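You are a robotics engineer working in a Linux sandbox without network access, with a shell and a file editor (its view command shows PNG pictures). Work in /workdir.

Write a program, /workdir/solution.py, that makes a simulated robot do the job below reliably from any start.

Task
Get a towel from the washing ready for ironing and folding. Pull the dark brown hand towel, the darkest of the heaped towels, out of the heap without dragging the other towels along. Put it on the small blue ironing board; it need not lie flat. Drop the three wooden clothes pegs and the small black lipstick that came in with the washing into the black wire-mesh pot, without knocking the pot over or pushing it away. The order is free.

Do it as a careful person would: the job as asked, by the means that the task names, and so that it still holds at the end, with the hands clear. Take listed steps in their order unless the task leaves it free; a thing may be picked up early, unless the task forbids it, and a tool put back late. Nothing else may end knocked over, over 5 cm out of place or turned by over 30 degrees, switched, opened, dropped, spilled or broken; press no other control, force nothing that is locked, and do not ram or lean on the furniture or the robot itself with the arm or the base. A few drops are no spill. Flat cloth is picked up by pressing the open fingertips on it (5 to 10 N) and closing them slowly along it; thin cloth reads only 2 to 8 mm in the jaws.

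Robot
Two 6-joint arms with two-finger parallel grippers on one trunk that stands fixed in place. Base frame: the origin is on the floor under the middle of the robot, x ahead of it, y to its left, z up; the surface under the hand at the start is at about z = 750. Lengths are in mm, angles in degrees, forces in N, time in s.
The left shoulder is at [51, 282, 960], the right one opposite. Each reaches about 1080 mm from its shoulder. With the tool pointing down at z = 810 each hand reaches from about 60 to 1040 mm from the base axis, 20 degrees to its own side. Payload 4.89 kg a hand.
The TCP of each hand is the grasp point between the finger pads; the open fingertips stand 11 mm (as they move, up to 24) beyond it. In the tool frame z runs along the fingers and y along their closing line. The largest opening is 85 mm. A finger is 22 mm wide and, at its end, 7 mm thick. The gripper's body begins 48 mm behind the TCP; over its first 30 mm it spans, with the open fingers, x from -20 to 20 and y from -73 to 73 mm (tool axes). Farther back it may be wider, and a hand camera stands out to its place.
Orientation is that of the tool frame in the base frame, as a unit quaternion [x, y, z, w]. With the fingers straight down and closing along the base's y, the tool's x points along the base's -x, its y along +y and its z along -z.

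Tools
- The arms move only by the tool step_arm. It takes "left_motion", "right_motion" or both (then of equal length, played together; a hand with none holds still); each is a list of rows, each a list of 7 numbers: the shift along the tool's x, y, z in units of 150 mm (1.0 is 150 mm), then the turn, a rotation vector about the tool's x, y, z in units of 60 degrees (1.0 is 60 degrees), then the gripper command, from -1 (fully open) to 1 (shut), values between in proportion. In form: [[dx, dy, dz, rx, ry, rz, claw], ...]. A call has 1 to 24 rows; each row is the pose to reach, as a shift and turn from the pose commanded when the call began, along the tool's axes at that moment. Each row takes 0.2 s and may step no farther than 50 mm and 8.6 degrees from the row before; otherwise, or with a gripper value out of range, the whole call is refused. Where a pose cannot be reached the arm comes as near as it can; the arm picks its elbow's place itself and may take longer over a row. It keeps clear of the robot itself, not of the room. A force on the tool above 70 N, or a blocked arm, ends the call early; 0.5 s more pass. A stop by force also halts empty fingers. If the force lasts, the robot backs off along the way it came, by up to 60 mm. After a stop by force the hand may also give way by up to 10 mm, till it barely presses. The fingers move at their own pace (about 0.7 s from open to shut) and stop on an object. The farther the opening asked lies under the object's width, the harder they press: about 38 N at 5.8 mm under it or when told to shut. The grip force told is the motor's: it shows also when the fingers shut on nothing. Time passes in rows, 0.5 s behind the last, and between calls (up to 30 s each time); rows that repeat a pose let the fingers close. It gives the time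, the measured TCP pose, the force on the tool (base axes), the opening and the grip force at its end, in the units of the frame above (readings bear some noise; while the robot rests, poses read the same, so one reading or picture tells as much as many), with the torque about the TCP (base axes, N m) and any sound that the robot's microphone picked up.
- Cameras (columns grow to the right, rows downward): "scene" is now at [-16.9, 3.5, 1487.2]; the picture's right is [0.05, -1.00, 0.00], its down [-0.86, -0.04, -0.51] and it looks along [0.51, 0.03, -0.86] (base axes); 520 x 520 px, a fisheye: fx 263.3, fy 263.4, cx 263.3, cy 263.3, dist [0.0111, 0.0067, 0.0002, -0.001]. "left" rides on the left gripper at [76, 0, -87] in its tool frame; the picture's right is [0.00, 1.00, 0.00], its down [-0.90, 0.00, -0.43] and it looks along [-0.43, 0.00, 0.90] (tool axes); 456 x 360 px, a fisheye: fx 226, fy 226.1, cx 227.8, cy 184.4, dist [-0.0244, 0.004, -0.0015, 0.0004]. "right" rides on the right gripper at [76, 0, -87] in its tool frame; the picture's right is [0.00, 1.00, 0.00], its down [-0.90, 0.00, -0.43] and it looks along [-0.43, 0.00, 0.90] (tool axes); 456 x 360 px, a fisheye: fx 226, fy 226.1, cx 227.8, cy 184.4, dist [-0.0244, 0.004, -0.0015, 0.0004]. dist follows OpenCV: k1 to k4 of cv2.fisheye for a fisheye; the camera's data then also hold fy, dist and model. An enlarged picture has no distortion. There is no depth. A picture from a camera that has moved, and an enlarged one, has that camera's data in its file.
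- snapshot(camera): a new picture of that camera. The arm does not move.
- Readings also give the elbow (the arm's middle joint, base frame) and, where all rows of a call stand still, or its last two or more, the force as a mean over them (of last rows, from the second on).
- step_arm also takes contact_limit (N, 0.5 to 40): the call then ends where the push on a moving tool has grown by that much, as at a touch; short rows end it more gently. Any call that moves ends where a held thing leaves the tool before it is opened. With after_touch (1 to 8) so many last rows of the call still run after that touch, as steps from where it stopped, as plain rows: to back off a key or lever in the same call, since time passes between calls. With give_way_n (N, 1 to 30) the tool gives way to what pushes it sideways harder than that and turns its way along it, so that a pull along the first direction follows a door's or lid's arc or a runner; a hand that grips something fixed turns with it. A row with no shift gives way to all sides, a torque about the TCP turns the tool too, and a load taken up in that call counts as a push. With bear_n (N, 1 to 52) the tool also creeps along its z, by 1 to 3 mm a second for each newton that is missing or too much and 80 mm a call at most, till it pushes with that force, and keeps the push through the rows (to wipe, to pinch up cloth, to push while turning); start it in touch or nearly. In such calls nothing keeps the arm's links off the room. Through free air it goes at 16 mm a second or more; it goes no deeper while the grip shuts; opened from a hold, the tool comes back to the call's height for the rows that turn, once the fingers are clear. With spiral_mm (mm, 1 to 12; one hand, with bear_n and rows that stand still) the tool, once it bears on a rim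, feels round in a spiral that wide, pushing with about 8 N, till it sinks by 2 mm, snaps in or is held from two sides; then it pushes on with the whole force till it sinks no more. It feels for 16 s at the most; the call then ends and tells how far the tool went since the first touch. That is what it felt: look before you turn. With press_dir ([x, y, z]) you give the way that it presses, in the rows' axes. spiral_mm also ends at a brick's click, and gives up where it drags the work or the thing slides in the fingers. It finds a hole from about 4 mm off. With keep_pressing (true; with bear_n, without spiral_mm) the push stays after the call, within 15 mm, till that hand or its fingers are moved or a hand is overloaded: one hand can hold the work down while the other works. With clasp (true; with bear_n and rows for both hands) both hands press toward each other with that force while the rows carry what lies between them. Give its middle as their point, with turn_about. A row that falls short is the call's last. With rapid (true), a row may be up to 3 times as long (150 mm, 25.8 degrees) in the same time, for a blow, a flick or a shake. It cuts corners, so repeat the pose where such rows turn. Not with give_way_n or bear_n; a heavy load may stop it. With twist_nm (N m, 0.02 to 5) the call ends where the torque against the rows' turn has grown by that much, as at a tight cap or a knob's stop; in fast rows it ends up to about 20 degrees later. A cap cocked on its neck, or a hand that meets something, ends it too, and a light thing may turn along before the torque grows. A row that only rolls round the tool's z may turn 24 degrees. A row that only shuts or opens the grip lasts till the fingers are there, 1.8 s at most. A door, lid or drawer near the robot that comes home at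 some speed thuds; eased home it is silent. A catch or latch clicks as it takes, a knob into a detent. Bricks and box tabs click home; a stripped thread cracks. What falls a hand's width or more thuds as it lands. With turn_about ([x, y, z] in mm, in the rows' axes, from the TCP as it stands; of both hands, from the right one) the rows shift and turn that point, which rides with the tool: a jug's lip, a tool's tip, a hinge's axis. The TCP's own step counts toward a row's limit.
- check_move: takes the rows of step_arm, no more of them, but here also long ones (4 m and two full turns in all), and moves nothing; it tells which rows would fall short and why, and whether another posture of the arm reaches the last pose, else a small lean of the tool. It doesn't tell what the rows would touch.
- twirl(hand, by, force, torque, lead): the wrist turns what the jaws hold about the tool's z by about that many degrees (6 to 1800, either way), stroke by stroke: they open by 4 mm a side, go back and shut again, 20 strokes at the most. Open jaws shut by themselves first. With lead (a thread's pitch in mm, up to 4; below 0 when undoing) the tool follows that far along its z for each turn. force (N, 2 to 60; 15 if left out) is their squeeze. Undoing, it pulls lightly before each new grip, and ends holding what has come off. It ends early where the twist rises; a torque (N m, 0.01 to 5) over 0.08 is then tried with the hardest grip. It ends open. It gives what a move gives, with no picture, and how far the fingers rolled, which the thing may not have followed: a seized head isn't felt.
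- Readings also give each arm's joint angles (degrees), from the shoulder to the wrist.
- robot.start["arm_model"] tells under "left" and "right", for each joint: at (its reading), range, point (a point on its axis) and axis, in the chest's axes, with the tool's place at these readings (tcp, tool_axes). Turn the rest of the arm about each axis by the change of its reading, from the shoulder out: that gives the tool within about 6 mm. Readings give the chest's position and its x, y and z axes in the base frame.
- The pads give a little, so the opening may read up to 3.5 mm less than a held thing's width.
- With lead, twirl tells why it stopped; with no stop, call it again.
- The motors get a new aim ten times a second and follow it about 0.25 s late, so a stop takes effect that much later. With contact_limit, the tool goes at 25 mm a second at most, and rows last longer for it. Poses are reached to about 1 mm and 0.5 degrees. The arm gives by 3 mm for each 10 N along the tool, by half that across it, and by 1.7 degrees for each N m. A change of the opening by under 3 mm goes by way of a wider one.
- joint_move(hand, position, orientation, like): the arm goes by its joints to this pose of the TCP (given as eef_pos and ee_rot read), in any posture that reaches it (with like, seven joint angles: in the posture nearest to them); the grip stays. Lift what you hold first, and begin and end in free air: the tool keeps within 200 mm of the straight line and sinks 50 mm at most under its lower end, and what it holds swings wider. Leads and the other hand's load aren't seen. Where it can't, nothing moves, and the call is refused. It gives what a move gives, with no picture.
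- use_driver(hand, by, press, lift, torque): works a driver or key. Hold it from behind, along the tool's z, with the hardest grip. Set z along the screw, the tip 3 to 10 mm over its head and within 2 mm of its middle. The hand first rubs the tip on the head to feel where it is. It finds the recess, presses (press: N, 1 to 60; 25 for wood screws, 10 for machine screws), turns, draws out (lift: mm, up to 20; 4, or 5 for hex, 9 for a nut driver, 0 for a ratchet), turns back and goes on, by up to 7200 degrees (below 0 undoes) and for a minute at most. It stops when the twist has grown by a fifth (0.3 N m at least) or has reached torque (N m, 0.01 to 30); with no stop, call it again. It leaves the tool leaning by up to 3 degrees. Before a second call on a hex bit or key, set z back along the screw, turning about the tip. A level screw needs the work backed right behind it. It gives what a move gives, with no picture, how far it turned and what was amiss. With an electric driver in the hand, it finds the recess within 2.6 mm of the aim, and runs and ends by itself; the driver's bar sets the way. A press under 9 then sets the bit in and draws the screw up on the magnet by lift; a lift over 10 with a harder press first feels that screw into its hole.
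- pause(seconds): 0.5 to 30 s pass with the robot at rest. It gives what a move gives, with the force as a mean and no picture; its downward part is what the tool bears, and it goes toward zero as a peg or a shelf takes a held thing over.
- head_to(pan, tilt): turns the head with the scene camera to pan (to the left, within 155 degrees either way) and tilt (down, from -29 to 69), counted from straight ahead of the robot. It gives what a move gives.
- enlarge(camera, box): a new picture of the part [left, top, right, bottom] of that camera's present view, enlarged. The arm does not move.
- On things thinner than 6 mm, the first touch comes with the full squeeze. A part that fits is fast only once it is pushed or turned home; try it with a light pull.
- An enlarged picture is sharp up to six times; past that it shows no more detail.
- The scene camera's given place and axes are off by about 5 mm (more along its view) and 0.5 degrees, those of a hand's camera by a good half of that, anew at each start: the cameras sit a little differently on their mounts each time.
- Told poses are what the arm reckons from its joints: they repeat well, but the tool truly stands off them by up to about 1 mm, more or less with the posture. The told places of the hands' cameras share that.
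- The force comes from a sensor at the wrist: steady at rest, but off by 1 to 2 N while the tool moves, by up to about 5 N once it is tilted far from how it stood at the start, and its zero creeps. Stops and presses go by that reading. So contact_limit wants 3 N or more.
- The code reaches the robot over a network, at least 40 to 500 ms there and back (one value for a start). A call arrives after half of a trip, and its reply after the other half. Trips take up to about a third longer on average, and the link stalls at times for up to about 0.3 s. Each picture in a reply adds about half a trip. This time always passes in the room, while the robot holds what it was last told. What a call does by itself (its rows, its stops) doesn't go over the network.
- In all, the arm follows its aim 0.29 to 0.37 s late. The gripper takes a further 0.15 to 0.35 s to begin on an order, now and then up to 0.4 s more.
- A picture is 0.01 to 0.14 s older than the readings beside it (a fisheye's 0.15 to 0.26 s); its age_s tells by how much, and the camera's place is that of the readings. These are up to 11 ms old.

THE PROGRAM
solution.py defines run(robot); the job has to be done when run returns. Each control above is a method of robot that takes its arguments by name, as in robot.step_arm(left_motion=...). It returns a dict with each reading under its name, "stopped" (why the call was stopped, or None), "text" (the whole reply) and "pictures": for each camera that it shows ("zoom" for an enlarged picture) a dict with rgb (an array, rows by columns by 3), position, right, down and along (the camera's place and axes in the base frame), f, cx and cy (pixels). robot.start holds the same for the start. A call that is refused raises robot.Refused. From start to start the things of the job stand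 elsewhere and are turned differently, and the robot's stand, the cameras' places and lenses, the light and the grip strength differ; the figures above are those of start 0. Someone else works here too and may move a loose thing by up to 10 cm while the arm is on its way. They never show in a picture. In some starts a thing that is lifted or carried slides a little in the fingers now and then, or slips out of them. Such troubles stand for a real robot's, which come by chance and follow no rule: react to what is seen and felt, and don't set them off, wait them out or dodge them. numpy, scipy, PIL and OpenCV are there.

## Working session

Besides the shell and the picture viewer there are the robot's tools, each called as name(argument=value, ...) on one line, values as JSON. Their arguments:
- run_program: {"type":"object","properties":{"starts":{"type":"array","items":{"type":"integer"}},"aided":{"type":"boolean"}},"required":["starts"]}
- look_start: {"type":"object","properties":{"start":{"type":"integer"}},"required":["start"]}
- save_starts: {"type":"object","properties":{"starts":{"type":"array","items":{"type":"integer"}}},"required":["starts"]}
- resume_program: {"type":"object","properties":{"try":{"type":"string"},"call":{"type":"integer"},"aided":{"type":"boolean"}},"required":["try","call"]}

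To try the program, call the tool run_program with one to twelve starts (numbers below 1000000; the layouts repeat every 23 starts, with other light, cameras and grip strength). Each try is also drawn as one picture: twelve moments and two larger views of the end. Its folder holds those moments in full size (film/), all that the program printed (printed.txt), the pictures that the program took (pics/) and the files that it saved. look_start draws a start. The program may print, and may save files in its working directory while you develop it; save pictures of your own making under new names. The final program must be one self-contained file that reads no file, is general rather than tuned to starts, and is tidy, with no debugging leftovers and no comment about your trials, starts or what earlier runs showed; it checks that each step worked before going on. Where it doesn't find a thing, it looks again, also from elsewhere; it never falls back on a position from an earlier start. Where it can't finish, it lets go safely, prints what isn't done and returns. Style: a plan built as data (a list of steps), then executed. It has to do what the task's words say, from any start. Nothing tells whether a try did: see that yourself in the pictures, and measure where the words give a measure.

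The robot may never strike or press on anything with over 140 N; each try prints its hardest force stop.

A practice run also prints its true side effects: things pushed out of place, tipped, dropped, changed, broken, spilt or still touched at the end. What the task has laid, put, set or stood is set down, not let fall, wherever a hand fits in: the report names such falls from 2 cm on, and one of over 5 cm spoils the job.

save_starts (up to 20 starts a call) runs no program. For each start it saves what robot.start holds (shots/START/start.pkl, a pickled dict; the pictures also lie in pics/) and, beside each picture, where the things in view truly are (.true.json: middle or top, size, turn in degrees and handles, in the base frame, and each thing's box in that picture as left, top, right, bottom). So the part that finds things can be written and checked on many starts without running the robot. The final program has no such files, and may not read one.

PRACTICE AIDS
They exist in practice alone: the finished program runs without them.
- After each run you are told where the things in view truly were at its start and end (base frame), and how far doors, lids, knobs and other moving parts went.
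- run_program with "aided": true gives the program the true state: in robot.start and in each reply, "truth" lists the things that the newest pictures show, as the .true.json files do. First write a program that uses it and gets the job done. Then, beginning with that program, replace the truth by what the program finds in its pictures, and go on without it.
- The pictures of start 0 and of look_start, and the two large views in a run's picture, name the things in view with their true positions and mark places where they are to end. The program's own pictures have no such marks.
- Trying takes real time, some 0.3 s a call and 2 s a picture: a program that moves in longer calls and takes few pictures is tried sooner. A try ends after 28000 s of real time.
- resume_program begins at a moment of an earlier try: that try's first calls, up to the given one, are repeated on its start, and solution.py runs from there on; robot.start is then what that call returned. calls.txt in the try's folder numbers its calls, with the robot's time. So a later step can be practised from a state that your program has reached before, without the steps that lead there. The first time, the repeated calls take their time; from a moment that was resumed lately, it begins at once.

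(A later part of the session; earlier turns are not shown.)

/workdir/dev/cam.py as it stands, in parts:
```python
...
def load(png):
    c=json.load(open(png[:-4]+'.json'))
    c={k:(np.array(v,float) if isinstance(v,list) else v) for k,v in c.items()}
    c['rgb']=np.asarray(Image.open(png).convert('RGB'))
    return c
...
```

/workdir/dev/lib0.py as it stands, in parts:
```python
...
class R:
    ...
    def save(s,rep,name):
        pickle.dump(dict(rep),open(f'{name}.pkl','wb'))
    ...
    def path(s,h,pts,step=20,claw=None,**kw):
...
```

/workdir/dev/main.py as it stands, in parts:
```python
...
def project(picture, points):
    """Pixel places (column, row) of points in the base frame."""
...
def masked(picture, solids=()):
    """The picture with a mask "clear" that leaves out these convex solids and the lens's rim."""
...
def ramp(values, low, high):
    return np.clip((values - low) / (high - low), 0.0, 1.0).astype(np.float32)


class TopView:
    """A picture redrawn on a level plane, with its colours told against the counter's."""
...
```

run_program(starts=[0,7,13,22], aided=true)

```text
start 0: the program ran to its end; ended at 233 s after 115 calls; force stops 0; side effects: none; picture: runs/007_start0/film.png
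truly, at the start (base frame, mm): dark brown hand towel middle [838.0, -501.0, 763.0], its own corners [[921.0, -634.0, 753.0], [636.0, -534.0, 754.0], [686.0, -584.0, 754.0], [899.0, -659.0, 759.0]], 27% lying open; table ironing board top [820.0, -40.0, 800.0], turned -90.0 degrees; clothes peg middle [554.0, -149.0, 755.0], turned -133.0 degrees; pen pot middle [494.0, 240.0, 799.0], turned 124.0 degrees; clothes peg middle [402.0, 139.0, 755.0], turned 138.0 degrees; clothes peg middle [586.0, 59.0, 755.0], turned -159.0 degrees; black lipstick middle [397.0, -7.0, 757.0], turned -62.0 degrees; clothes peg jaw middle [552.0, -139.0, 755.0], turned to -0.0 degrees (shut 0.0, open 17.0); clothes peg jaw middle [589.0, 68.0, 755.0], turned to -0.0 degrees (shut 0.0, open 17.0); trolley castor middle [657.0, 483.0, 778.0], turned to 0.0 degrees (shut 0.0, open 360.0); trolley wheel middle [652.0, 483.0, 765.0], turned to 0.0 degrees (shut 0.0, open 360.0); clothes peg jaw middle [411.0, 141.0, 755.0], turned to -0.0 degrees (shut 0.0, open 17.0); cream trolley middle [838.0, 575.0, 1132.0], turned -90.0 degrees; table ironing board middle [820.0, 10.0, 775.0], turned -90.0 degrees; slate grey hand towel middle [716.0, -573.0, 816.0], its own corners [[870.0, -529.0, 837.0], [518.0, -546.0, 735.0], [559.0, -687.0, 819.0], [889.0, -715.0, 753.0]], 26% lying open
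truly, at the end (base frame, mm): dark brown hand towel middle [774.0, -199.0, 796.0], its own corners [[962.0, -468.0, 755.0], [654.0, -528.0, 754.0], [675.0, -121.0, 803.0], [871.0, -162.0, 810.0]], 55% lying open; table ironing board top [820.0, -40.0, 800.0], turned -90.0 degrees; clothes peg middle [489.0, 238.0, 780.0], turned 111.0 degrees; pen pot middle [494.0, 240.0, 799.0], turned 124.0 degrees; clothes peg middle [491.0, 239.0, 791.0], turned 92.0 degrees; clothes peg middle [496.0, 238.0, 769.0], turned 60.0 degrees; black lipstick middle [493.0, 232.0, 801.0], turned -80.0 degrees; clothes peg jaw middle [499.0, 234.0, 789.0], turned to -0.0 degrees (shut 0.0, open 17.0); clear box lid middle [403.0, -838.0, 833.0], turned to -0.0 degrees (shut 0.0, open 100.0); clothes peg jaw middle [498.0, 236.0, 779.0], turned to -0.0 degrees (shut 0.0, open 17.0); black brush case middle [408.0, -760.0, 788.0], turned -90.0 degrees; cream trolley middle [838.0, 575.0, 1132.0], turned -90.0 degrees; clothes peg jaw middle [487.0, 237.0, 768.0], turned to -0.0 degrees (shut 0.0, open 17.0); slate grey hand towel middle [716.0, -561.0, 804.0], its own corners [[869.0, -500.0, 810.0], [517.0, -547.0, 731.0], [559.0, -687.0, 819.0], [884.0, -700.0, 753.0]], 27% lying open; grey make-up box middle [408.0, -824.0, 786.0], turned -90.0 degrees
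truly, parts that move: clothes peg jaw turns from 0 (shut) to 17 (open) degrees: -0 at the start, -0 to -0 on the way, -0 at the end; clothes peg jaw turns from 0 (shut) to 17 (open) degrees: -0 at the start, -0 to -0 on the way, -0 at the end; trolley castor turns from 0 (shut) to 360 (open) degrees: 0 at the start, 0 to 0 on the way, 0 at the end; trolley wheel turns from 0 (shut) to 360 (open) degrees: 0 at the start, 0 to 0 on the way, 0 at the end; clothes peg jaw turns from 0 (shut) to 17 (open) degrees: -0 at the start, -0 to -0 on the way, -0 at the end; clear box lid turns from 0 (shut) to 100 (open) degrees: -0 at the start, -0 to -0 on the way, -0 at the end; top white drawer unit drawer slides from 0 (shut) to 475 (open) mm: 0 at the start, 0 to 0 on the way, 0 at the end; second white drawer unit drawer slides from 0 (shut) to 475 (open) mm: -0 at the start, -0 to -0 on the way, -0 at the end
6, -573, 816]), ('dark mauve', [743, -644, 792])]
    find_towels ([901.0, -488.0], 27236)
    choose_pinch (array([ 905., -438.]), 0)
#97 r t 177.5 [906.0, -438.3, 911.1] F [-0.2, 0.5, 0.6] gap 66.4 J [-10, 55, 0, 43, 98, 90, -11] 
#98 r t 181.6 [905.8, -438.3, 833.4] F [0.1, -0.2, 1.3] gap 66.4 J [-10, 58, 0, 49, 107, 90, -11] 
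#99 r t 183.8 [905.5, -437.3, 810.6] F [0.0, 1.3, 1.5] gap 65.9 J [-10, 59, 0, 50, 109, 90, -10] stopped in row 7 (right hand): the force on the tool changed by as much as was asked; the commanded pose now lies on the row's line, as far along as the tool go
#100 r t 198.1 [905.9, -438.7, 791.4] F [0.3, -2.1, 7.0] gap 7.7 J [-10, 60, 0, 51, 111, 90, -10] 
#101 r t 202.3 [905.7, -450.9, 1017.7] F [-0.2, 0.2, -0.2] gap 6.7 J [-12, 49, 0, 40, 94, 89, -10] 
#102 r t 205.6 [905.1, -458.4, 1179.6] F [-0.1, -0.2, -0.9] gap 6.7 J [-12, 46, 0, 24, 85, 87, -9] 
#103 pic28 scene [('dark brown', [881, -477, 932]), ('slate grey', [723, -570, 808])]
    find_board ([665.0, -240.0], [967.5, 252.5], 133572)
#104 r t 209.4 [770.9, -149.1, 1179.9] F [-0.5, -1.3, -0.8] gap 6.7 J [11, 42, 0, 26, 68, 90, -10] 
#105 r t 213.6 [781.4, -1.4, 935.0] F [-0.8, -1.1, 1.3] gap 6.7 J [21, 52, 0, 46, 97, 90, -9] 
#106 r t 214.9 [781.4, 10.9, 920.0] F [-0.7, -1.0, 0.2] gap 6.7 J [22, 54, 0, 44, 97, 90, -9] 
#107 r t 219.0 [781.3, 11.1, 843.9] F [-0.2, -0.7, 2.2] gap 6.7 J [22, 56, 0, 50, 106, 90, -9] 
#108 r t 220.7 [781.8, 12.2, 836.5] F [-0.3, -0.6, 3.5] gap 6.7 J [22, 57, 0, 50, 107, 90, -9] stopped in row 4 (right hand): the force on the tool changed by as much as was asked; the commanded pose now lies on the row's line, as far along as the tool go
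#109 r t 222.0 [780.8, 10.9, 843.7] F [-0.5, -0.4, -0.3] gap 6.7 J [22, 56, 0, 50, 106, 90, -9] 
#110 r t 223.9 [780.7, 11.2, 843.7] F [-0.8, 0.3, -0.2] gap 66.9 J [22, 56, 0, 50, 106, 90, -9] 
#111 r t 226.4 [781.6, 12.1, 980.1] F [-0.6, 0.0, 0.3] gap 66.9 J [22, 53, 0, 36, 89, 90, -9] 
#112 r t 230.5 [527.5, -520.7, 1148.7] F [-0.8, 0.3, 0.8] gap 66.9 J [-28, -4, 0, 93, 89, 90, -33] 
#113 r t 232.2 [480.4, -619.7, 1179.9] F [-0.4, -0.3, 0.0] gap 66.9 J [-42, -6, 0, 90, 84, 90, -42] 
#114 pic29 scene [('dark brown', [774, -199, 796]), ('slate grey', [716, -561, 804])]
    find_board ([665.0, -107.5], [965.0, 252.5], 76628)
    find_towels ([746.0, -55.0], 11156)
#115 pic30 sceneZ 
    find_pot ([488.0, 238.0], 0.78)
    find_small_things [('lip', [655.0, 486.0], 39)]
The job is done.
calls 115 sim 232.2 real 1366

start 7: the program ran to its end; ended at 272 s after 156 calls; force stops 0; side effects: none; picture: runs/007_start7/film.png
truly, at the start (base frame, mm): dark brown hand towel middle [888.0, -451.0, 763.0], its own corners [[971.0, -584.0, 753.0], [686.0, -484.0, 754.0], [736.0, -533.0, 754.0], [950.0, -609.0, 759.0]], 27% lying open; table ironing board top [870.0, 10.0, 800.0], turned -90.0 degrees; clothes peg middle [494.0, 176.0, 755.0], turned -174.0 degrees; pen pot middle [705.0, 386.0, 799.0], turned -42.0 degrees; clothes peg middle [477.0, 204.0, 755.0], turned 179.0 degrees; clothes peg middle [459.0, -134.0, 755.0], turned -72.0 degrees; black lipstick middle [678.0, 167.0, 757.0], turned 162.0 degrees; clothes peg jaw middle [483.0, 212.0, 755.0], turned to -0.0 degrees (shut 0.0, open 17.0); clothes peg jaw middle [499.0, 185.0, 755.0], turned to -0.0 degrees (shut 0.0, open 17.0); clothes peg jaw middle [450.0, -131.0, 755.0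], turned to -0.0 degrees (shut 0.0, open 17.0); trolley castor middle [707.0, 533.0, 778.0], turned to 0.0 degrees (shut 0.0, open 360.0); trolley wheel middle [702.0, 533.0, 765.0], turned to 0.0 degrees (shut 0.0, open 360.0)
truly, at the end (base frame, mm): dark brown hand towel middle [867.0, 30.0, 833.0], its own corners [[865.0, -84.0, 806.0], [769.0, -10.0, 805.0], [832.0, -99.0, 837.0], [969.0, -67.0, 807.0]], 17% lying open; table ironing board top [870.0, 10.0, 800.0], turned -90.0 degrees; clothes peg middle [702.0, 386.0, 796.0], turned 89.0 degrees; pen pot middle [705.0, 387.0, 799.0], turned -42.0 degrees; clothes peg middle [704.0, 387.0, 774.0], turned -90.0 degrees; black lipstick middle [709.0, 380.0, 806.0], turned 87.0 degrees; clear box lid middle [453.0, -788.0, 833.0], turned to -0.0 degrees (shut 0.0, open 100.0); black brush case middle [458.0, -710.0, 788.0], turned -90.0 degrees; grey make-up box middle [458.0, -774.0, 786.0], turned -90.0 degrees; clear storage box middle [455.0, -788.0, 790.0], turned -90.0 degrees; clothes peg jaw middle [709.0, 381.0, 794.0], turned to -0.0 degrees (shut 0.0, open 17.0)
truly, parts that move: clothes peg jaw turns from 0 (shut) to 17 (open) degrees: -0 at the start, -0 to -0 on the way, -0 at the end; clothes peg jaw turns from 0 (shut) to 17 (open) degrees: -0 at the start, -0 to -0 on the way, -0 at the end; clothes peg jaw turns from 0 (shut) to 17 (open) degrees: -0 at the start, -0 to -0 on the way, -0 at the end; trolley castor turns from 0 (shut) to 360 (open) degrees: 0 at the start, 0 to 0 on the way, 0 at the end; trolley wheel turns from 0 (shut) to 360 (open) degrees: 0 at the start, 0 to 0 on the way, 0 at the end; clear box lid turns from 0 (shut) to 100 (open) degrees: -0 at the start,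 -0 to -0 on the way, -0 at the end; clothes peg jaw turns from 0 (shut) to 17 (open) degrees: -0 at the start, -0 to -0 on the way, -0 at the end; top white drawer unit drawer slides from 0 (shut) to 475 (open) mm: 0 at the start, 0 to 0 on the way, 0 at the end
sked; the commanded pose now lies on the row's line, as far along as the tool g
#139 r t 242.0 [838.1, 66.7, 888.5] F [0.6, 0.4, -0.1] gap 14.0 J [23, 63, 0, 34, 106, 88, -8] 
#140 r t 243.7 [837.9, 67.0, 888.4] F [0.5, -0.5, 0.0] gap 66.4 J [23, 63, 0, 34, 106, 88, -9] 
#141 r t 245.7 [839.5, 68.2, 979.4] F [-0.2, -0.2, -0.4] gap 66.4 J [23, 64, 0, 19, 92, 88, -9] 
#142 r t 249.6 [564.3, -456.6, 1132.6] F [-0.3, 0.7, 0.0] gap 66.4 J [-20, -2, 0, 94, 94, 89, -28] 
#143 r t 251.5 [480.5, -619.3, 1179.8] F [0.7, 0.5, 0.4] gap 66.4 J [-42, -6, 0, 90, 84, 90, -42] 
#144 pic37 scene [('dark brown', [867, 30, 833])]
    find_board ([720.0, -185.0], [1025.0, 62.5], 55484)
    find_towels ([981.0, 85.0], 9284)
#145 pic38 sceneZ 
    find_pot ([712.0, 395.0], 0.81)
    find_small_things [('lip', [722.0, 550.0], 40)]
    choose_pinch (array([1014.5,   69. ]), 10)
Setback in the step to put the dark towel on the ironing board: the right arm does not reach [1050.   87.].
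#146 pic39 scene [('dark brown', [867, 30, 833])]
    find_board ([722.5, -185.0], [1025.0, 57.5], 54316)
    find_towels ([988.0, 84.0], 7384)
#147 pic40 sceneZ 
    find_pot ([712.0, 395.0], 0.81)
    find_small_things [('lip', [722.0, 550.0], 40)]
    choose_pinch (array([ 582.5, -331. ]), 0)
#148 r t 256.4 [622.4, -324.8, 980.0] F [0.3, 0.0, 0.2] gap 66.4 J [-4, 13, 0, 100, 113, 90, -14] 
#149 pic41 right [('dark brown', [867, 30, 833]), ('slate grey', [774, -515, 804]), ('dark mauve', [799, -582, 783]), ('mauve grey', [840, -668, 817])]
    find_towels ([519.0, -482.0], 33968)
    choose_pinch (array([ 500.5, -469. ]), 0)
#150 r t 258.8 [499.6, -469.4, 910.5] F [0.1, 0.0, 0.3] gap 66.4 J [-24, 1, 0, 126, 127, 90, -24] 
#151 r t 262.7 [499.9, -468.9, 832.7] F [0.9, -0.2, 0.0] gap 66.4 J [-24, 10, 0, 131, 141, 90, -24] 
#152 r t 266.6 [500.7, -468.4, 755.3] F [0.2, 0.2, 0.5] gap 66.4 J [-24, 22, 0, 133, 155, 90, -24] 
#153 r t 267.6 [500.1, -469.3, 754.6] F [0.5, -0.7, -0.6] gap 66.4 J [-24, 22, 0, 134, 156, 90, -24] 
Setback in the step to put the dark towel on the ironing board: the fingers met no cloth.
#154 r t 271.1 [480.7, -621.1, 1179.5] F [0.2, 0.4, -1.5] gap 66.4 J [-42, -6, 0, 90, 84, 90, -42] 
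#155 pic42 scene [('dark brown', [867, 30, 833])]
    find_board ([720.0, -182.5], [1025.0, 60.0], 54900)
    find_towels ([952.0, 82.0], 13592)
#156 pic43 sceneZ 
    find_pot ([712.0, 395.0], 0.81)
    find_small_things [('lip', [722.0, 550.0], 40)]
The job is done.
calls 156 sim 271.1 real 1151

start 13: the program ran to its end; ended at 206 s after 115 calls; force stops 0; side effects: none; picture: runs/007_start13/film.png
truly, at the start (base frame, mm): dark brown hand towel middle [938.0, -501.0, 763.0], its own corners [[1021.0, -634.0, 753.0], [736.0, -534.0, 754.0], [786.0, -584.0, 754.0], [999.0, -659.0, 759.0]], 27% lying open; table ironing board top [920.0, -40.0, 800.0], turned -90.0 degrees; clothes peg middle [720.0, -240.0, 755.0], turned 104.0 degrees; pen pot middle [470.0, 203.0, 799.0], turned -36.0 degrees; clothes peg middle [732.0, 121.0, 755.0], turned 93.0 degrees; clothes peg middle [491.0, -194.0, 755.0], turned 62.0 degrees; black lipstick middle [651.0, 318.0, 757.0], turned 121.0 degrees; clothes peg jaw middle [495.0, -203.0, 755.0], turned to -0.0 degrees (shut 0.0, open 17.0); clothes peg jaw middle [729.0, -244.0, 755.0], turned to -0.0 degrees (shut 0.0, open 17.0); clothes peg jaw middle [740.0, 116.0, 755.0], turned to -0.0 degrees (shut 0.0, open 17.0)
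truly, at the end (base frame, mm): dark brown hand towel middle [885.0, -179.0, 802.0], its own corners [[1061.0, -372.0, 754.0], [758.0, -510.0, 753.0], [777.0, -158.0, 811.0], [924.0, -74.0, 804.0]], 43% lying open; clothes peg middle [480.0, 202.0, 783.0], turned 102.0 degrees; pen pot middle [470.0, 203.0, 799.0], turned -36.0 degrees; clothes peg middle [462.0, 201.0, 783.0], turned 99.0 degrees; black lipstick middle [472.0, 196.0, 791.0], turned 123.0 degrees; clear box lid middle [503.0, -838.0, 833.0], turned to -0.0 degrees (shut 0.0, open 100.0); black brush case middle [508.0, -760.0, 788.0], turned -90.0 degrees; clothes peg jaw middle [470.0, 198.0, 779.0], turned to -0.0 degrees (shut 0.0, open 17.0); clothes peg jaw middle [466.0, 209.0, 772.0], turned to -0.0 degrees (shut 0.0, open 17.0); clothes peg jaw middle [483.0, 202.0, 774.0], turned to -0.0 degrees (shut 0.0, open 17.0); grey make-up box middle [508.0, -824.0, 786.0], turned -90.0 degrees
truly, parts that move: clothes peg jaw turns from 0 (shut) to 17 (open) degrees: -0 at the start, -0 to -0 on the way, -0 at the end; clothes peg jaw turns from 0 (shut) to 17 (open) degrees: -0 at the start, -0 to -0 on the way, -0 at the end; clothes peg jaw turns from 0 (shut) to 17 (open) degrees: -0 at the start, -0 to -0 on the way, -0 at the end; clear box lid turns from 0 (shut) to 100 (open) degrees: -0 at the start, -0 to -0 on the way, -0 at the end; clothes peg jaw turns from 0 (shut) to 17 (open) degrees: -0 at the start, -0 to -0 on the way, -0 at the end; top white drawer unit drawer slides from 0 (shut) to 475 (open) mm: 0 at the start, 0 to 0 on the way, 0 at the end; second white drawer unit drawer slides from 0 (shut) to 475 (open) mm: -0 at the start, -0 to -0 on the way, -0 at the end; third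 white drawer unit drawer slides from 0 (shut) to 475 (open) mm: 0 at the start, 0 to 0 on the way, 0 at the end
-8, 59, 0, 30, 104, 88, -8] 
#97 pic27 right [('dark brown', [938, -501, 763]), ('slate grey', [816, -573, 816]), ('dark mauve', [843, -644, 792]), ('mauve grey', [884, -720, 827])]
    find_towels ([979.0, -463.0], 18688)
    choose_pinch (array([1016. , -446.5]), 0)
#98 r t 161.3 [1015.9, -446.7, 909.8] F [-0.1, 0.3, -0.5] gap 66.3 J [-10, 68, 0, 22, 105, 87, -10] 
#99 r t 165.2 [1015.8, -446.1, 830.4] F [0.1, 0.1, 0.7] gap 66.3 J [-10, 70, 0, 29, 114, 88, -10] 
#100 r t 168.0 [1016.5, -446.3, 789.2] F [1.2, 1.4, 2.5] gap 66.3 J [-10, 72, 0, 31, 119, 88, -10] stopped in row 11 (right hand): the force on the tool changed by as much as was asked; the commanded pose now lies on the row's line, as far along as the tool g
#101 r t 175.6 [1016.9, -449.6, 790.6] F [-0.5, -3.6, 7.2] gap 9.4 J [-10, 73, 0, 30, 118, 88, -10] 
#102 r t 179.6 [1017.0, -460.0, 1016.8] F [0.1, 0.3, -1.3] gap 9.0 J [-12, 59, 0, 29, 112, 85, -9] 
#103 r t 182.7 [1015.7, -468.7, 1179.8] F [0.2, 0.8, -3.3] gap 9.0 J [-12, 50, 0, 30, 120, 84, -7] 
#104 pic28 scene [('dark brown', [986, -479, 949]), ('slate grey', [826, -568, 807])]
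    find_board ([782.5, -252.5], [1105.0, 255.0], 144353)
#105 r t 186.2 [899.8, -153.8, 1179.9] F [0.4, -0.1, -1.8] gap 9.0 J [8, 50, 0, 19, 89, 87, -9] 
#106 r t 190.2 [906.3, -6.9, 935.1] F [0.1, -0.3, -0.4] gap 9.0 J [17, 64, 0, 27, 106, 88, -8] 
#107 r t 191.3 [908.6, 6.1, 919.0] F [0.5, -0.8, -0.3] gap 9.0 J [18, 66, 0, 24, 105, 88, -9] 
#108 r t 195.4 [908.8, 7.3, 846.7] F [0.4, 0.4, 3.1] gap 9.0 J [18, 68, 0, 31, 114, 88, -8] stopped in row 16 (right hand): the force on the tool changed by as much as was asked; the commanded pose now lies on the row's line, as far along as the tool g
#109 r t 196.5 [908.9, 6.4, 853.8] F [0.2, 0.3, -0.1] gap 9.0 J [18, 68, 0, 31, 114, 88, -8] 
#110 r t 198.1 [908.9, 6.6, 854.0] F [0.1, 0.5, -0.4] gap 65.9 J [18, 68, 0, 31, 114, 88, -8] 
#111 r t 200.2 [908.0, 6.0, 980.1] F [0.3, 0.1, -0.4] gap 65.9 J [18, 60, 0, 30, 110, 87, -8] 
#112 r t 204.2 [567.5, -495.4, 1140.7] F [-0.1, 0.2, -0.6] gap 65.9 J [-25, -2, 0, 93, 95, 88, -30] 
#113 r t 205.9 [480.8, -620.7, 1180.8] F [0.1, 0.4, 0.2] gap 65.9 J [-42, -6, 0, 90, 84, 90, -42] 
#114 pic29 scene [('dark brown', [885, -179, 802])]
    find_board ([780.0, -162.5], [1097.5, 252.5], 88038)
    find_towels ([967.0, -8.0], 6816)
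#115 pic30 sceneZ 
    find_pot ([478.0, 203.0], 0.77)
    find_small_things [('lip', [774.0, 490.0], 37)]
The job is done.
calls 115 sim 205.9 real 1323

start 22: the program ran to its end; ended at 357 s after 177 calls; force stops 0; side effects: none; picture: runs/007_start22/film.png
truly, at the start (base frame, mm): dark brown hand towel middle [888.0, -451.0, 763.0], its own corners [[971.0, -584.0, 753.0], [686.0, -484.0, 754.0], [736.0, -534.0, 754.0], [949.0, -609.0, 759.0]], 27% lying open; table ironing board top [870.0, 10.0, 800.0], turned -90.0 degrees; clothes peg middle [521.0, 172.0, 755.0], turned 144.0 degrees; pen pot middle [430.0, 300.0, 799.0], turned 52.0 degrees; clothes peg middle [517.0, 271.0, 755.0], turned -67.0 degrees; clothes peg middle [540.0, -66.0, 755.0], turned 4.0 degrees; black lipstick middle [587.0, 226.0, 757.0], turned 95.0 degrees; clothes peg jaw middle [508.0, 273.0, 755.0], turned to -0.0 degrees (shut 0.0, open 17.0); clothes peg jaw middle [530.0, 175.0, 755.0], turned to -0.0 degrees (shut 0.0, open 17.0); clothes peg jaw middle [535.0, -74.0, 755.0], turned to -0.0 degrees (shut 0.0, open 17.0)
truly, at the end (base frame, mm): dark brown hand towel middle [869.0, -96.0, 804.0], its own corners [[971.0, -441.0, 753.0], [707.0, -237.0, 754.0], [736.0, -34.0, 804.0], [887.0, -95.0, 803.0]], 39% lying open; table ironing board top [870.0, 10.0, 800.0], turned -90.0 degrees; pen pot middle [430.0, 300.0, 799.0], turned 52.0 degrees; clothes peg middle [426.0, 300.0, 795.0], turned 98.0 degrees; clothes peg middle [435.0, 300.0, 766.0], turned -113.0 degrees; black lipstick middle [433.0, 294.0, 805.0], turned 93.0 degrees; clear box lid middle [453.0, -789.0, 833.0], turned to -0.0 degrees (shut 0.0, open 100.0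); clothes peg jaw middle [434.0, 296.0, 792.0], turned to -0.0 degrees (shut 0.0, open 17.0); clothes peg jaw middle [427.0, 306.0, 786.0], turned to -0.0 degrees (shut 0.0, open 17.0); black brush case middle [458.0, -711.0, 788.0], turned -90.0 degrees; clothes peg jaw middle [436.0, 304.0, 775.0], turned to -0.0 degrees (shut 0.0, open 17.0); grey make-up box middle [458.0, -775.0, 786.0], turned -90.0 degrees; clear storage box middle [455.0, -789.0, 790.0], turned -90.0 degrees
truly, parts that move: clothes peg jaw turns from 0 (shut) to 17 (open) degrees: -0 at the start, -0 to 1.5 on the way, 1.5 at the end; clothes peg jaw turns from 0 (shut) to 17 (open) degrees: -0 at the start, -0 to -0 on the way, -0 at the end; clothes peg jaw turns from 0 (shut) to 17 (open) degrees: -0 at the start, -0 to -0 on the way, -0 at the end; clear box lid turns from 0 (shut) to 100 (open) degrees: -0 at the start, -0 to -0 on the way, -0 at the end; clothes peg jaw turns from 0 (shut) to 17 (open) degrees: -0 at the start, -0 to -0 on the way, -0 at the end; top white drawer unit drawer slides from 0 (shut) to 475 (open) mm: 0 at the start, 0 to 0 on the way, 0 at the end; second white drawer unit drawer slides from 0 (shut) to 475 (open) mm: -0 at the start, -0 to -0 on the way, -0 at the end; third white drawer unit drawer slides from 0 (shut) to 475 (open) mm: 0 at the start, 0 to 0 on the way, 0 at the end
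line, as far along as the tool g
#161 r t 322.1 [508.5, -602.5, 728.1] F [0.5, 1.1, -0.2] gap 0.0 J [-38, 30, 0, 127, 156, 90, -38] 
Setback in the step to put the dark towel on the ironing board: the fingers caught no cloth.
#162 r t 323.7 [508.5, -602.5, 728.2] F [0.6, 1.1, -0.4] gap 36.0 J [-38, 30, 0, 127, 156, 90, -38] 
#163 r t 327.1 [478.4, -621.2, 1179.9] F [0.2, 1.6, -1.1] gap 36.0 J [-43, -6, 0, 90, 84, 90, -43] 
#164 pic46 scene [('dark brown', [869, -96, 804])]
    find_board ([710.0, 42.5], [1015.0, 320.0], 61584)
    find_towels None
#165 pic47 sceneZ 
    find_pot ([420.0, 310.0], 0.78)
    find_small_things [('lip', [701.0, 553.0], 41)]
#166 r t 332.4 [766.4, -158.3, 1029.1] F [0.5, 0.7, -0.1] gap 85.2 J [10, 36, 0, 58, 94, 90, 10] 
#167 pic48 right [('dark brown', [869, -96, 804]), ('slate grey', [761, -507, 803])]
    find_towels ([836.0, 90.0], 7544)
    choose_pinch (array([ 565., -655.]), 0)
#168 r t 336.6 [601.5, -672.1, 978.8] F [0.5, 1.0, -0.7] gap 66.0 J [-38, 16, 0, 96, 112, 90, -13] 
#169 pic49 right [('dark brown', [869, -96, 804]), ('slate grey', [761, -507, 803]), ('mauve grey', [838, -661, 813]), ('dark mauve', [790, -571, 783]), ('face towel', [461, -853, 789])]
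    find_towels ([541.0, -593.0], 36980)
    choose_pinch (array([ 507., -603.]), 0)
#170 r t 338.9 [507.2, -602.4, 910.0] F [0.3, -0.1, -0.4] gap 66.0 J [-38, 6, 0, 120, 126, 90, -38] 
#171 r t 342.9 [507.9, -603.6, 833.0] F [0.6, 0.7, 0.0] gap 66.0 J [-38, 15, 0, 124, 139, 90, -38] 
#172 r t 347.0 [505.9, -602.8, 760.4] F [-0.3, 2.5, 2.4] gap 66.0 J [-38, 24, 0, 127, 151, 90, -38] stopped in row 16 (right hand): the force on the tool changed by as much as was asked; the commanded pose now lies on the row's line, as far along as the tool g
#173 r t 351.4 [505.9, -602.9, 746.4] F [0.4, 1.2, 0.5] gap 0.0 J [-38, 27, 0, 127, 154, 90, -39] 
Setback in the step to put the dark towel on the ironing board: the fingers caught no cloth.
#174 r t 352.9 [505.8, -602.9, 746.5] F [0.2, 1.1, 0.0] gap 36.0 J [-38, 27, 0, 127, 154, 90, -39] 
#175 r t 356.3 [480.5, -619.4, 1179.9] F [0.5, 1.3, -0.3] gap 36.0 J [-42, -6, 0, 90, 84, 90, -42] 
#176 pic50 scene [('dark brown', [869, -96, 804])]
    find_board ([700.0, -175.0], [1012.5, 322.5], 103134)
    find_towels None
#177 pic51 sceneZ 
    find_pot ([420.0, 310.0], 0.78)
    find_small_things [('lip', [701.0, 553.0], 41), ('lip', [735.0, -87.0], -89)]
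Not done: put the dark towel on the ironing board.
calls 177 sim 356.3 real 1535
```

```bash
cd /workdir; grep -h -c . runs/007_start*/printed.txt; grep -H Setback runs/007_start*/printed.txt | cut -c1-170; cat > dev/pshow.py <<'EOF'
import sys,pickle,numpy as np
from PIL import Image, ImageDraw
# pshow.py out cols scale run:idx,idx ...
out,cols,sc=sys.argv[1],int(sys.argv[2]),float(sys.argv[3])
ims=[]
for a in sys.argv[4:]:
    r,idx=a.split(':'); D=pickle.load(open(f'runs/{r}/data.pkl','rb'))
    for i in map(int,idx.split(',')):
        d=D[i]; rgb=d['pic']['rgb']
        if d['tag']=='scene': rgb=rgb[110:370,190:520]; k=456/330
        else: k=456/rgb.shape[1]
        im=Image.fromarray(((rgb/255.)**0.75*255).astype(np.uint8))
        im=im.resize((int(im.width*sc*k),int(im.height*sc*k)),Image.BICUBIC)
        ImageDraw.Draw(im).text((3,3),f"{r} {i} {d['tag']}",fill=(255,255,0)); ims.append(im)
w=max(i.width for i in ims);h=max(i.height for i in ims)
W=Image.new('RGB',(w*min(cols,len(ims)),h*((len(ims)+cols-1)//cols)))
for k,i in enumerate(ims): W.paste(i,((k%cols)*w,(k//cols)*h))
W.save(out)
EOF
grep -n "pic.* right\|pic.* scene \|choose_pinch" runs/007_start{7,22}/printed.txt | cut -c1-120 | tail -42
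```

```text
181
181
289
260
runs/007_start22/printed.txt:Setback in the step to drop lipstick 1 of 1 into the pot: it is not where it was seen.
runs/007_start22/printed.txt:Setback in the step to put the dark towel on the ironing board: the fingers caught no cloth.
runs/007_start22/printed.txt:Setback in the step to put the dark towel on the ironing board: the fingers caught no cloth.
runs/007_start22/printed.txt:Setback in the step to put the dark towel on the ironing board: the fingers caught no cloth.
runs/007_start22/printed.txt:Setback in the step to put the dark towel on the ironing board: the fingers caught no cloth.
runs/007_start7/printed.txt:Setback in the step to drop clothes peg 2 of 3 into the pot: it slipped out of the fingers.
runs/007_start7/printed.txt:Setback in the step to drop lipstick 1 of 1 into the pot: the fingers did not shut on it.
runs/007_start7/printed.txt:Setback in the step to put the dark towel on the ironing board: the right arm does not reach [1050.   87.].
runs/007_start7/printed.txt:Setback in the step to put the dark towel on the ironing board: the fingers met no cloth.
runs/007_start7/printed.txt:208:#127 pic35 right [('dark brown', [888, -451, 763]), ('slate grey', [766, -523, 816]), ('
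runs/007_start7/printed.txt:210:    choose_pinch (array([ 868.5, -377. ]), -40)
runs/007_start7/printed.txt:217:#134 pic36 scene [('dark brown', [893, -400, 1062]), ('slate grey', [774, -515, 804]), (
runs/007_start7/printed.txt:228:#144 pic37 scene [('dark brown', [867, 30, 833])]
runs/007_start7/printed.txt:234:    choose_pinch (array([1014.5,   69. ]), 10)
runs/007_start7/printed.txt:236:#146 pic39 scene [('dark brown', [867, 30, 833])]
runs/007_start7/printed.txt:242:    choose_pinch (array([ 582.5, -331. ]), 0)
runs/007_start7/printed.txt:244:#149 pic41 right [('dark brown', [867, 30, 833]), ('slate grey', [774, -515, 804]), ('da
runs/007_start7/printed.txt:246:    choose_pinch (array([ 500.5, -469. ]), 0)
runs/007_start7/printed.txt:253:#155 pic42 scene [('dark brown', [867, 30, 833])]
runs/007_start22/printed.txt:3:#4 pic0 scene [('dark brown', [888, -451, 763])]
runs/007_start22/printed.txt:38:#26 pic6 scene [('dark brown', [888, -451, 763])]
runs/007_start22/printed.txt:75:#50 pic12 scene [('dark brown', [888, -451, 763])]
runs/007_start22/printed.txt:115:#76 pic19 scene [('dark brown', [888, -451, 763])]
runs/007_start22/printed.txt:149:#97 pic25 scene [('dark brown', [888, -451, 763])]
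runs/007_start22/printed.txt:163:#103 pic28 scene [('dark brown', [888, -451, 763])]
runs/007_start22/printed.txt:174:#109 pic31 right [('dark brown', [888, -451, 763]), ('slate grey', [766, -523, 816])]
runs/007_start22/printed.txt:176:    choose_pinch (array([ 879., -383.]), -40)
runs/007_start22/printed.txt:178:#111 pic32 right [('dark brown', [888, -451, 763]), ('slate grey', [766, -523, 816]), (
runs/007_start22/printed.txt:180:    choose_pinch (array([ 843., -379.]), -40)
runs/007_start22/printed.txt:187:#118 pic33 scene [('dark brown', [879, -427, 946]), ('slate grey', [767, -524, 811]), (
runs/007_start22/printed.txt:198:#128 pic34 scene [('dark brown', [869, -96, 804])]
runs/007_start22/printed.txt:205:#131 pic36 right [('dark brown', [869, -96, 804]), ('slate grey', [761, -507, 803])]
runs/007_start22/printed.txt:207:    choose_pinch (array([ 565., -655.]), 0)
runs/007_start22/printed.txt:209:#133 pic37 right [('dark brown', [869, -96, 804]), ('slate grey', [761, -507, 803]), ('
runs/007_start22/printed.txt:211:    choose_pinch (array([ 497., -603.]), 0)
runs/007_start22/printed.txt:219:#140 pic38 scene [('dark brown', [869, -96, 804])]
runs/007_start22/printed.txt:226:#143 pic40 right [('dark brown', [869, -96, 804]), ('slate grey', [761, -507, 803])]
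runs/007_start22/printed.txt:228:    choose_pinch (array([ 565., -655.]), 0)
runs/007_start22/printed.txt:230:#145 pic41 right [('dark brown', [869, -96, 804]), ('mauve grey', [838, -661, 813]), ('
runs/007_start22/printed.txt:232:    choose_pinch (array([ 507., -605.]), 0)
runs/007_start22/printed.txt:240:#152 pic42 scene [('dark brown', [869, -96, 804])]
runs/007_start22/printed.txt:247:#155 pic44 right [('dark brown', [869, -96, 804]), ('slate grey', [761, -507, 803])]
runs/007_start22/printed.txt:249:    choose_pinch (array([ 565., -655.]), 0)
runs/007_start22/printed.txt:251:#157 pic45 right [('dark brown', [869, -96, 804]), ('mauve grey', [838, -661, 813]), ('
runs/007_start22/printed.txt:253:    choose_pinch (array([ 509., -603.]), 0)
runs/007_start22/printed.txt:261:#164 pic46 scene [('dark brown', [869, -96, 804])]
runs/007_start22/printed.txt:268:#167 pic48 right [('dark brown', [869, -96, 804]), ('slate grey', [761, -507, 803])]
runs/007_start22/printed.txt:270:    choose_pinch (array([ 565., -655.]), 0)
runs/007_start22/printed.txt:272:#169 pic49 right [('dark brown', [869, -96, 804]), ('slate grey', [761, -507, 803]), ('
runs/007_start22/printed.txt:274:    choose_pinch (array([ 507., -603.]), 0)
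runs/007_start22/printed.txt:282:#176 pic50 scene [('dark brown', [869, -96, 804])]
```

```bash
cd /workdir; python dev/pshow.py v/a.png 4 1.0 007_start0:25,27,28,29 007_start7:33,35,36,37 007_start13:25,27,28,29 007_start22:28,32,33,34
```

```text
(no output)
```

View /workdir/v/a.png

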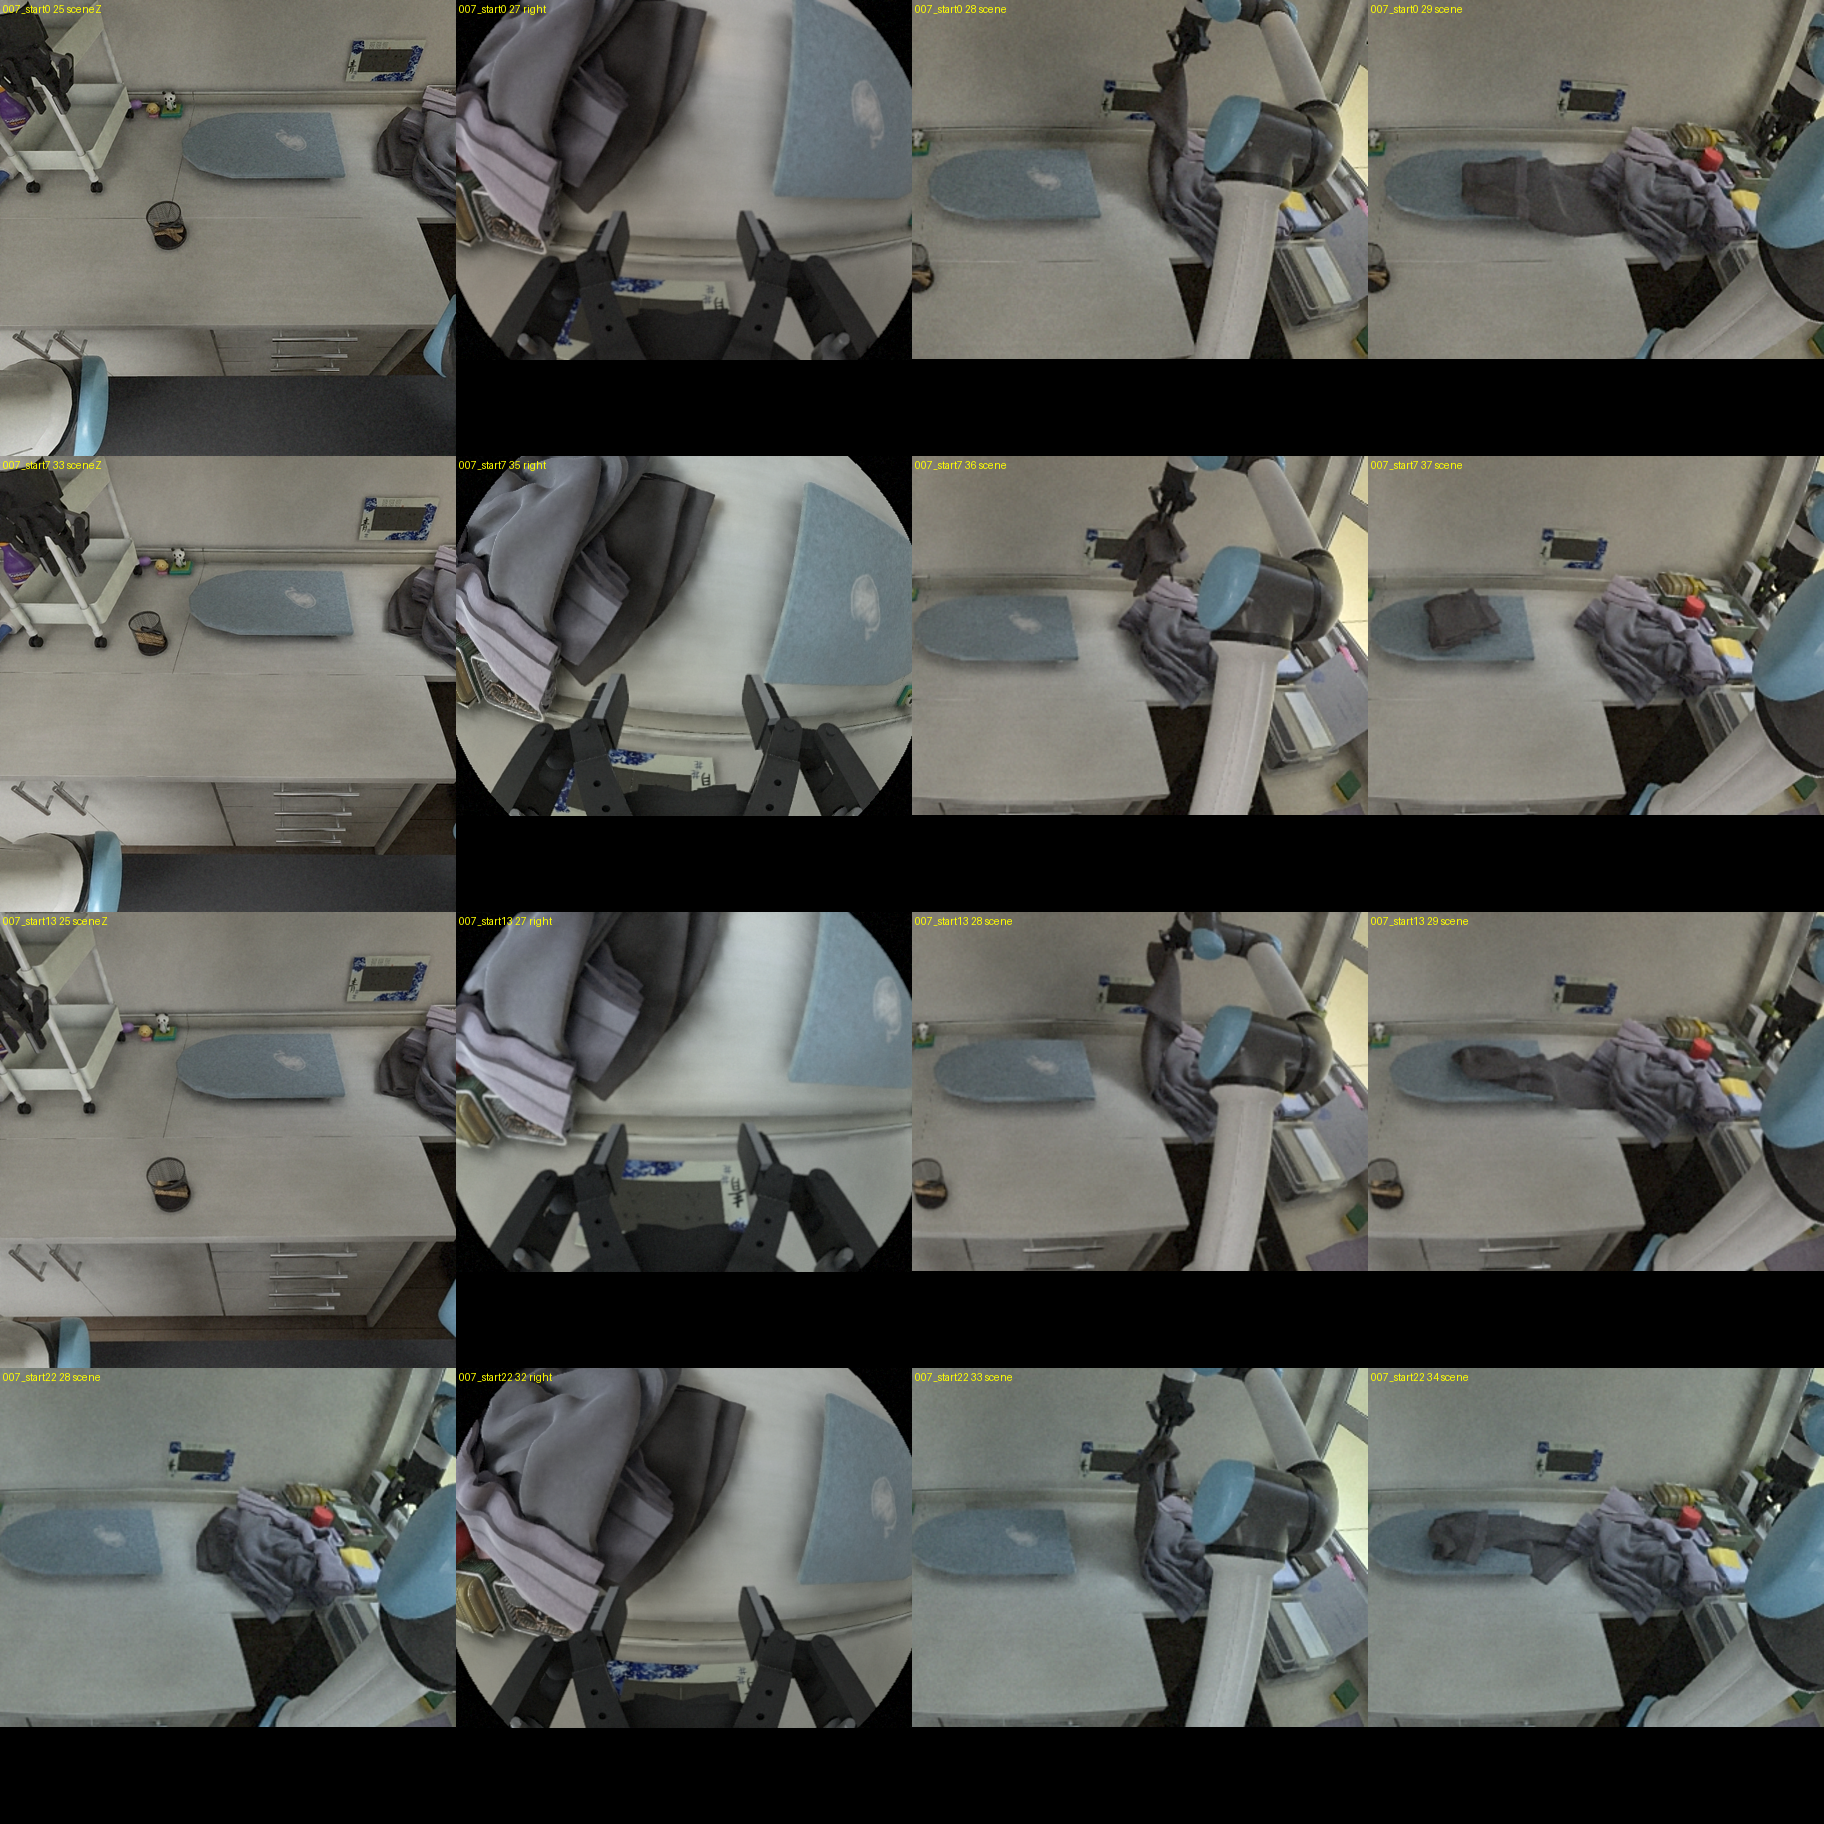

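```bash
cd /workdir; cat > dev/t5.py <<'EOF'
import sys; sys.path.insert(0,'dev')
from main import *
import pickle
from PIL import Image
def feat(r,i,z,area,cell=2.0,blur=3.5):
    d=pickle.load(open(f'runs/{r}/data.pkl','rb'))[i]
    pic=masked(d['pic'])
    v=TopView(pic,z,area,cell,blur)
    px=project(pic,np.dstack([v.xy,np.full(v.xy.shape[:2],z)])).astype(np.float32)
    rgb=cv2.remap(pic['rgb'],px,None,cv2.INTER_LINEAR)
    def cm(a,lo,hi): return cv2.applyColorMap((ramp(a,lo,hi)*255).astype(np.uint8),cv2.COLORMAP_JET)[...,::-1]
    rgb=((rgb/255.)**0.7*255).astype(np.uint8)
    return np.hstack([a[::-1,::-1] for a in(rgb,cm(v.light,-2,0),cm(v.warmth,-0.3,0.2),cm(v.purple,-0.05,0.2))])
O={'0':(0,0),'7':(50,50),'13':(100,0),'22':(50,50)}
rows=[]
for a in sys.argv[1:]:
    r,i=a.split(':'); o=np.array(O[r.split('start')[1]])
    rows.append(feat(r,int(i),780,(o+(560,-750),o+(1080,150))))
Image.fromarray(np.vstack(rows)).save('v/a.png')
EOF
python dev/t5.py 007_start0:27 007_start7:35 007_start0:29 007_start7:37 007_start13:29 007_start22:34 007_start22:36
```

```text
(no output)
```

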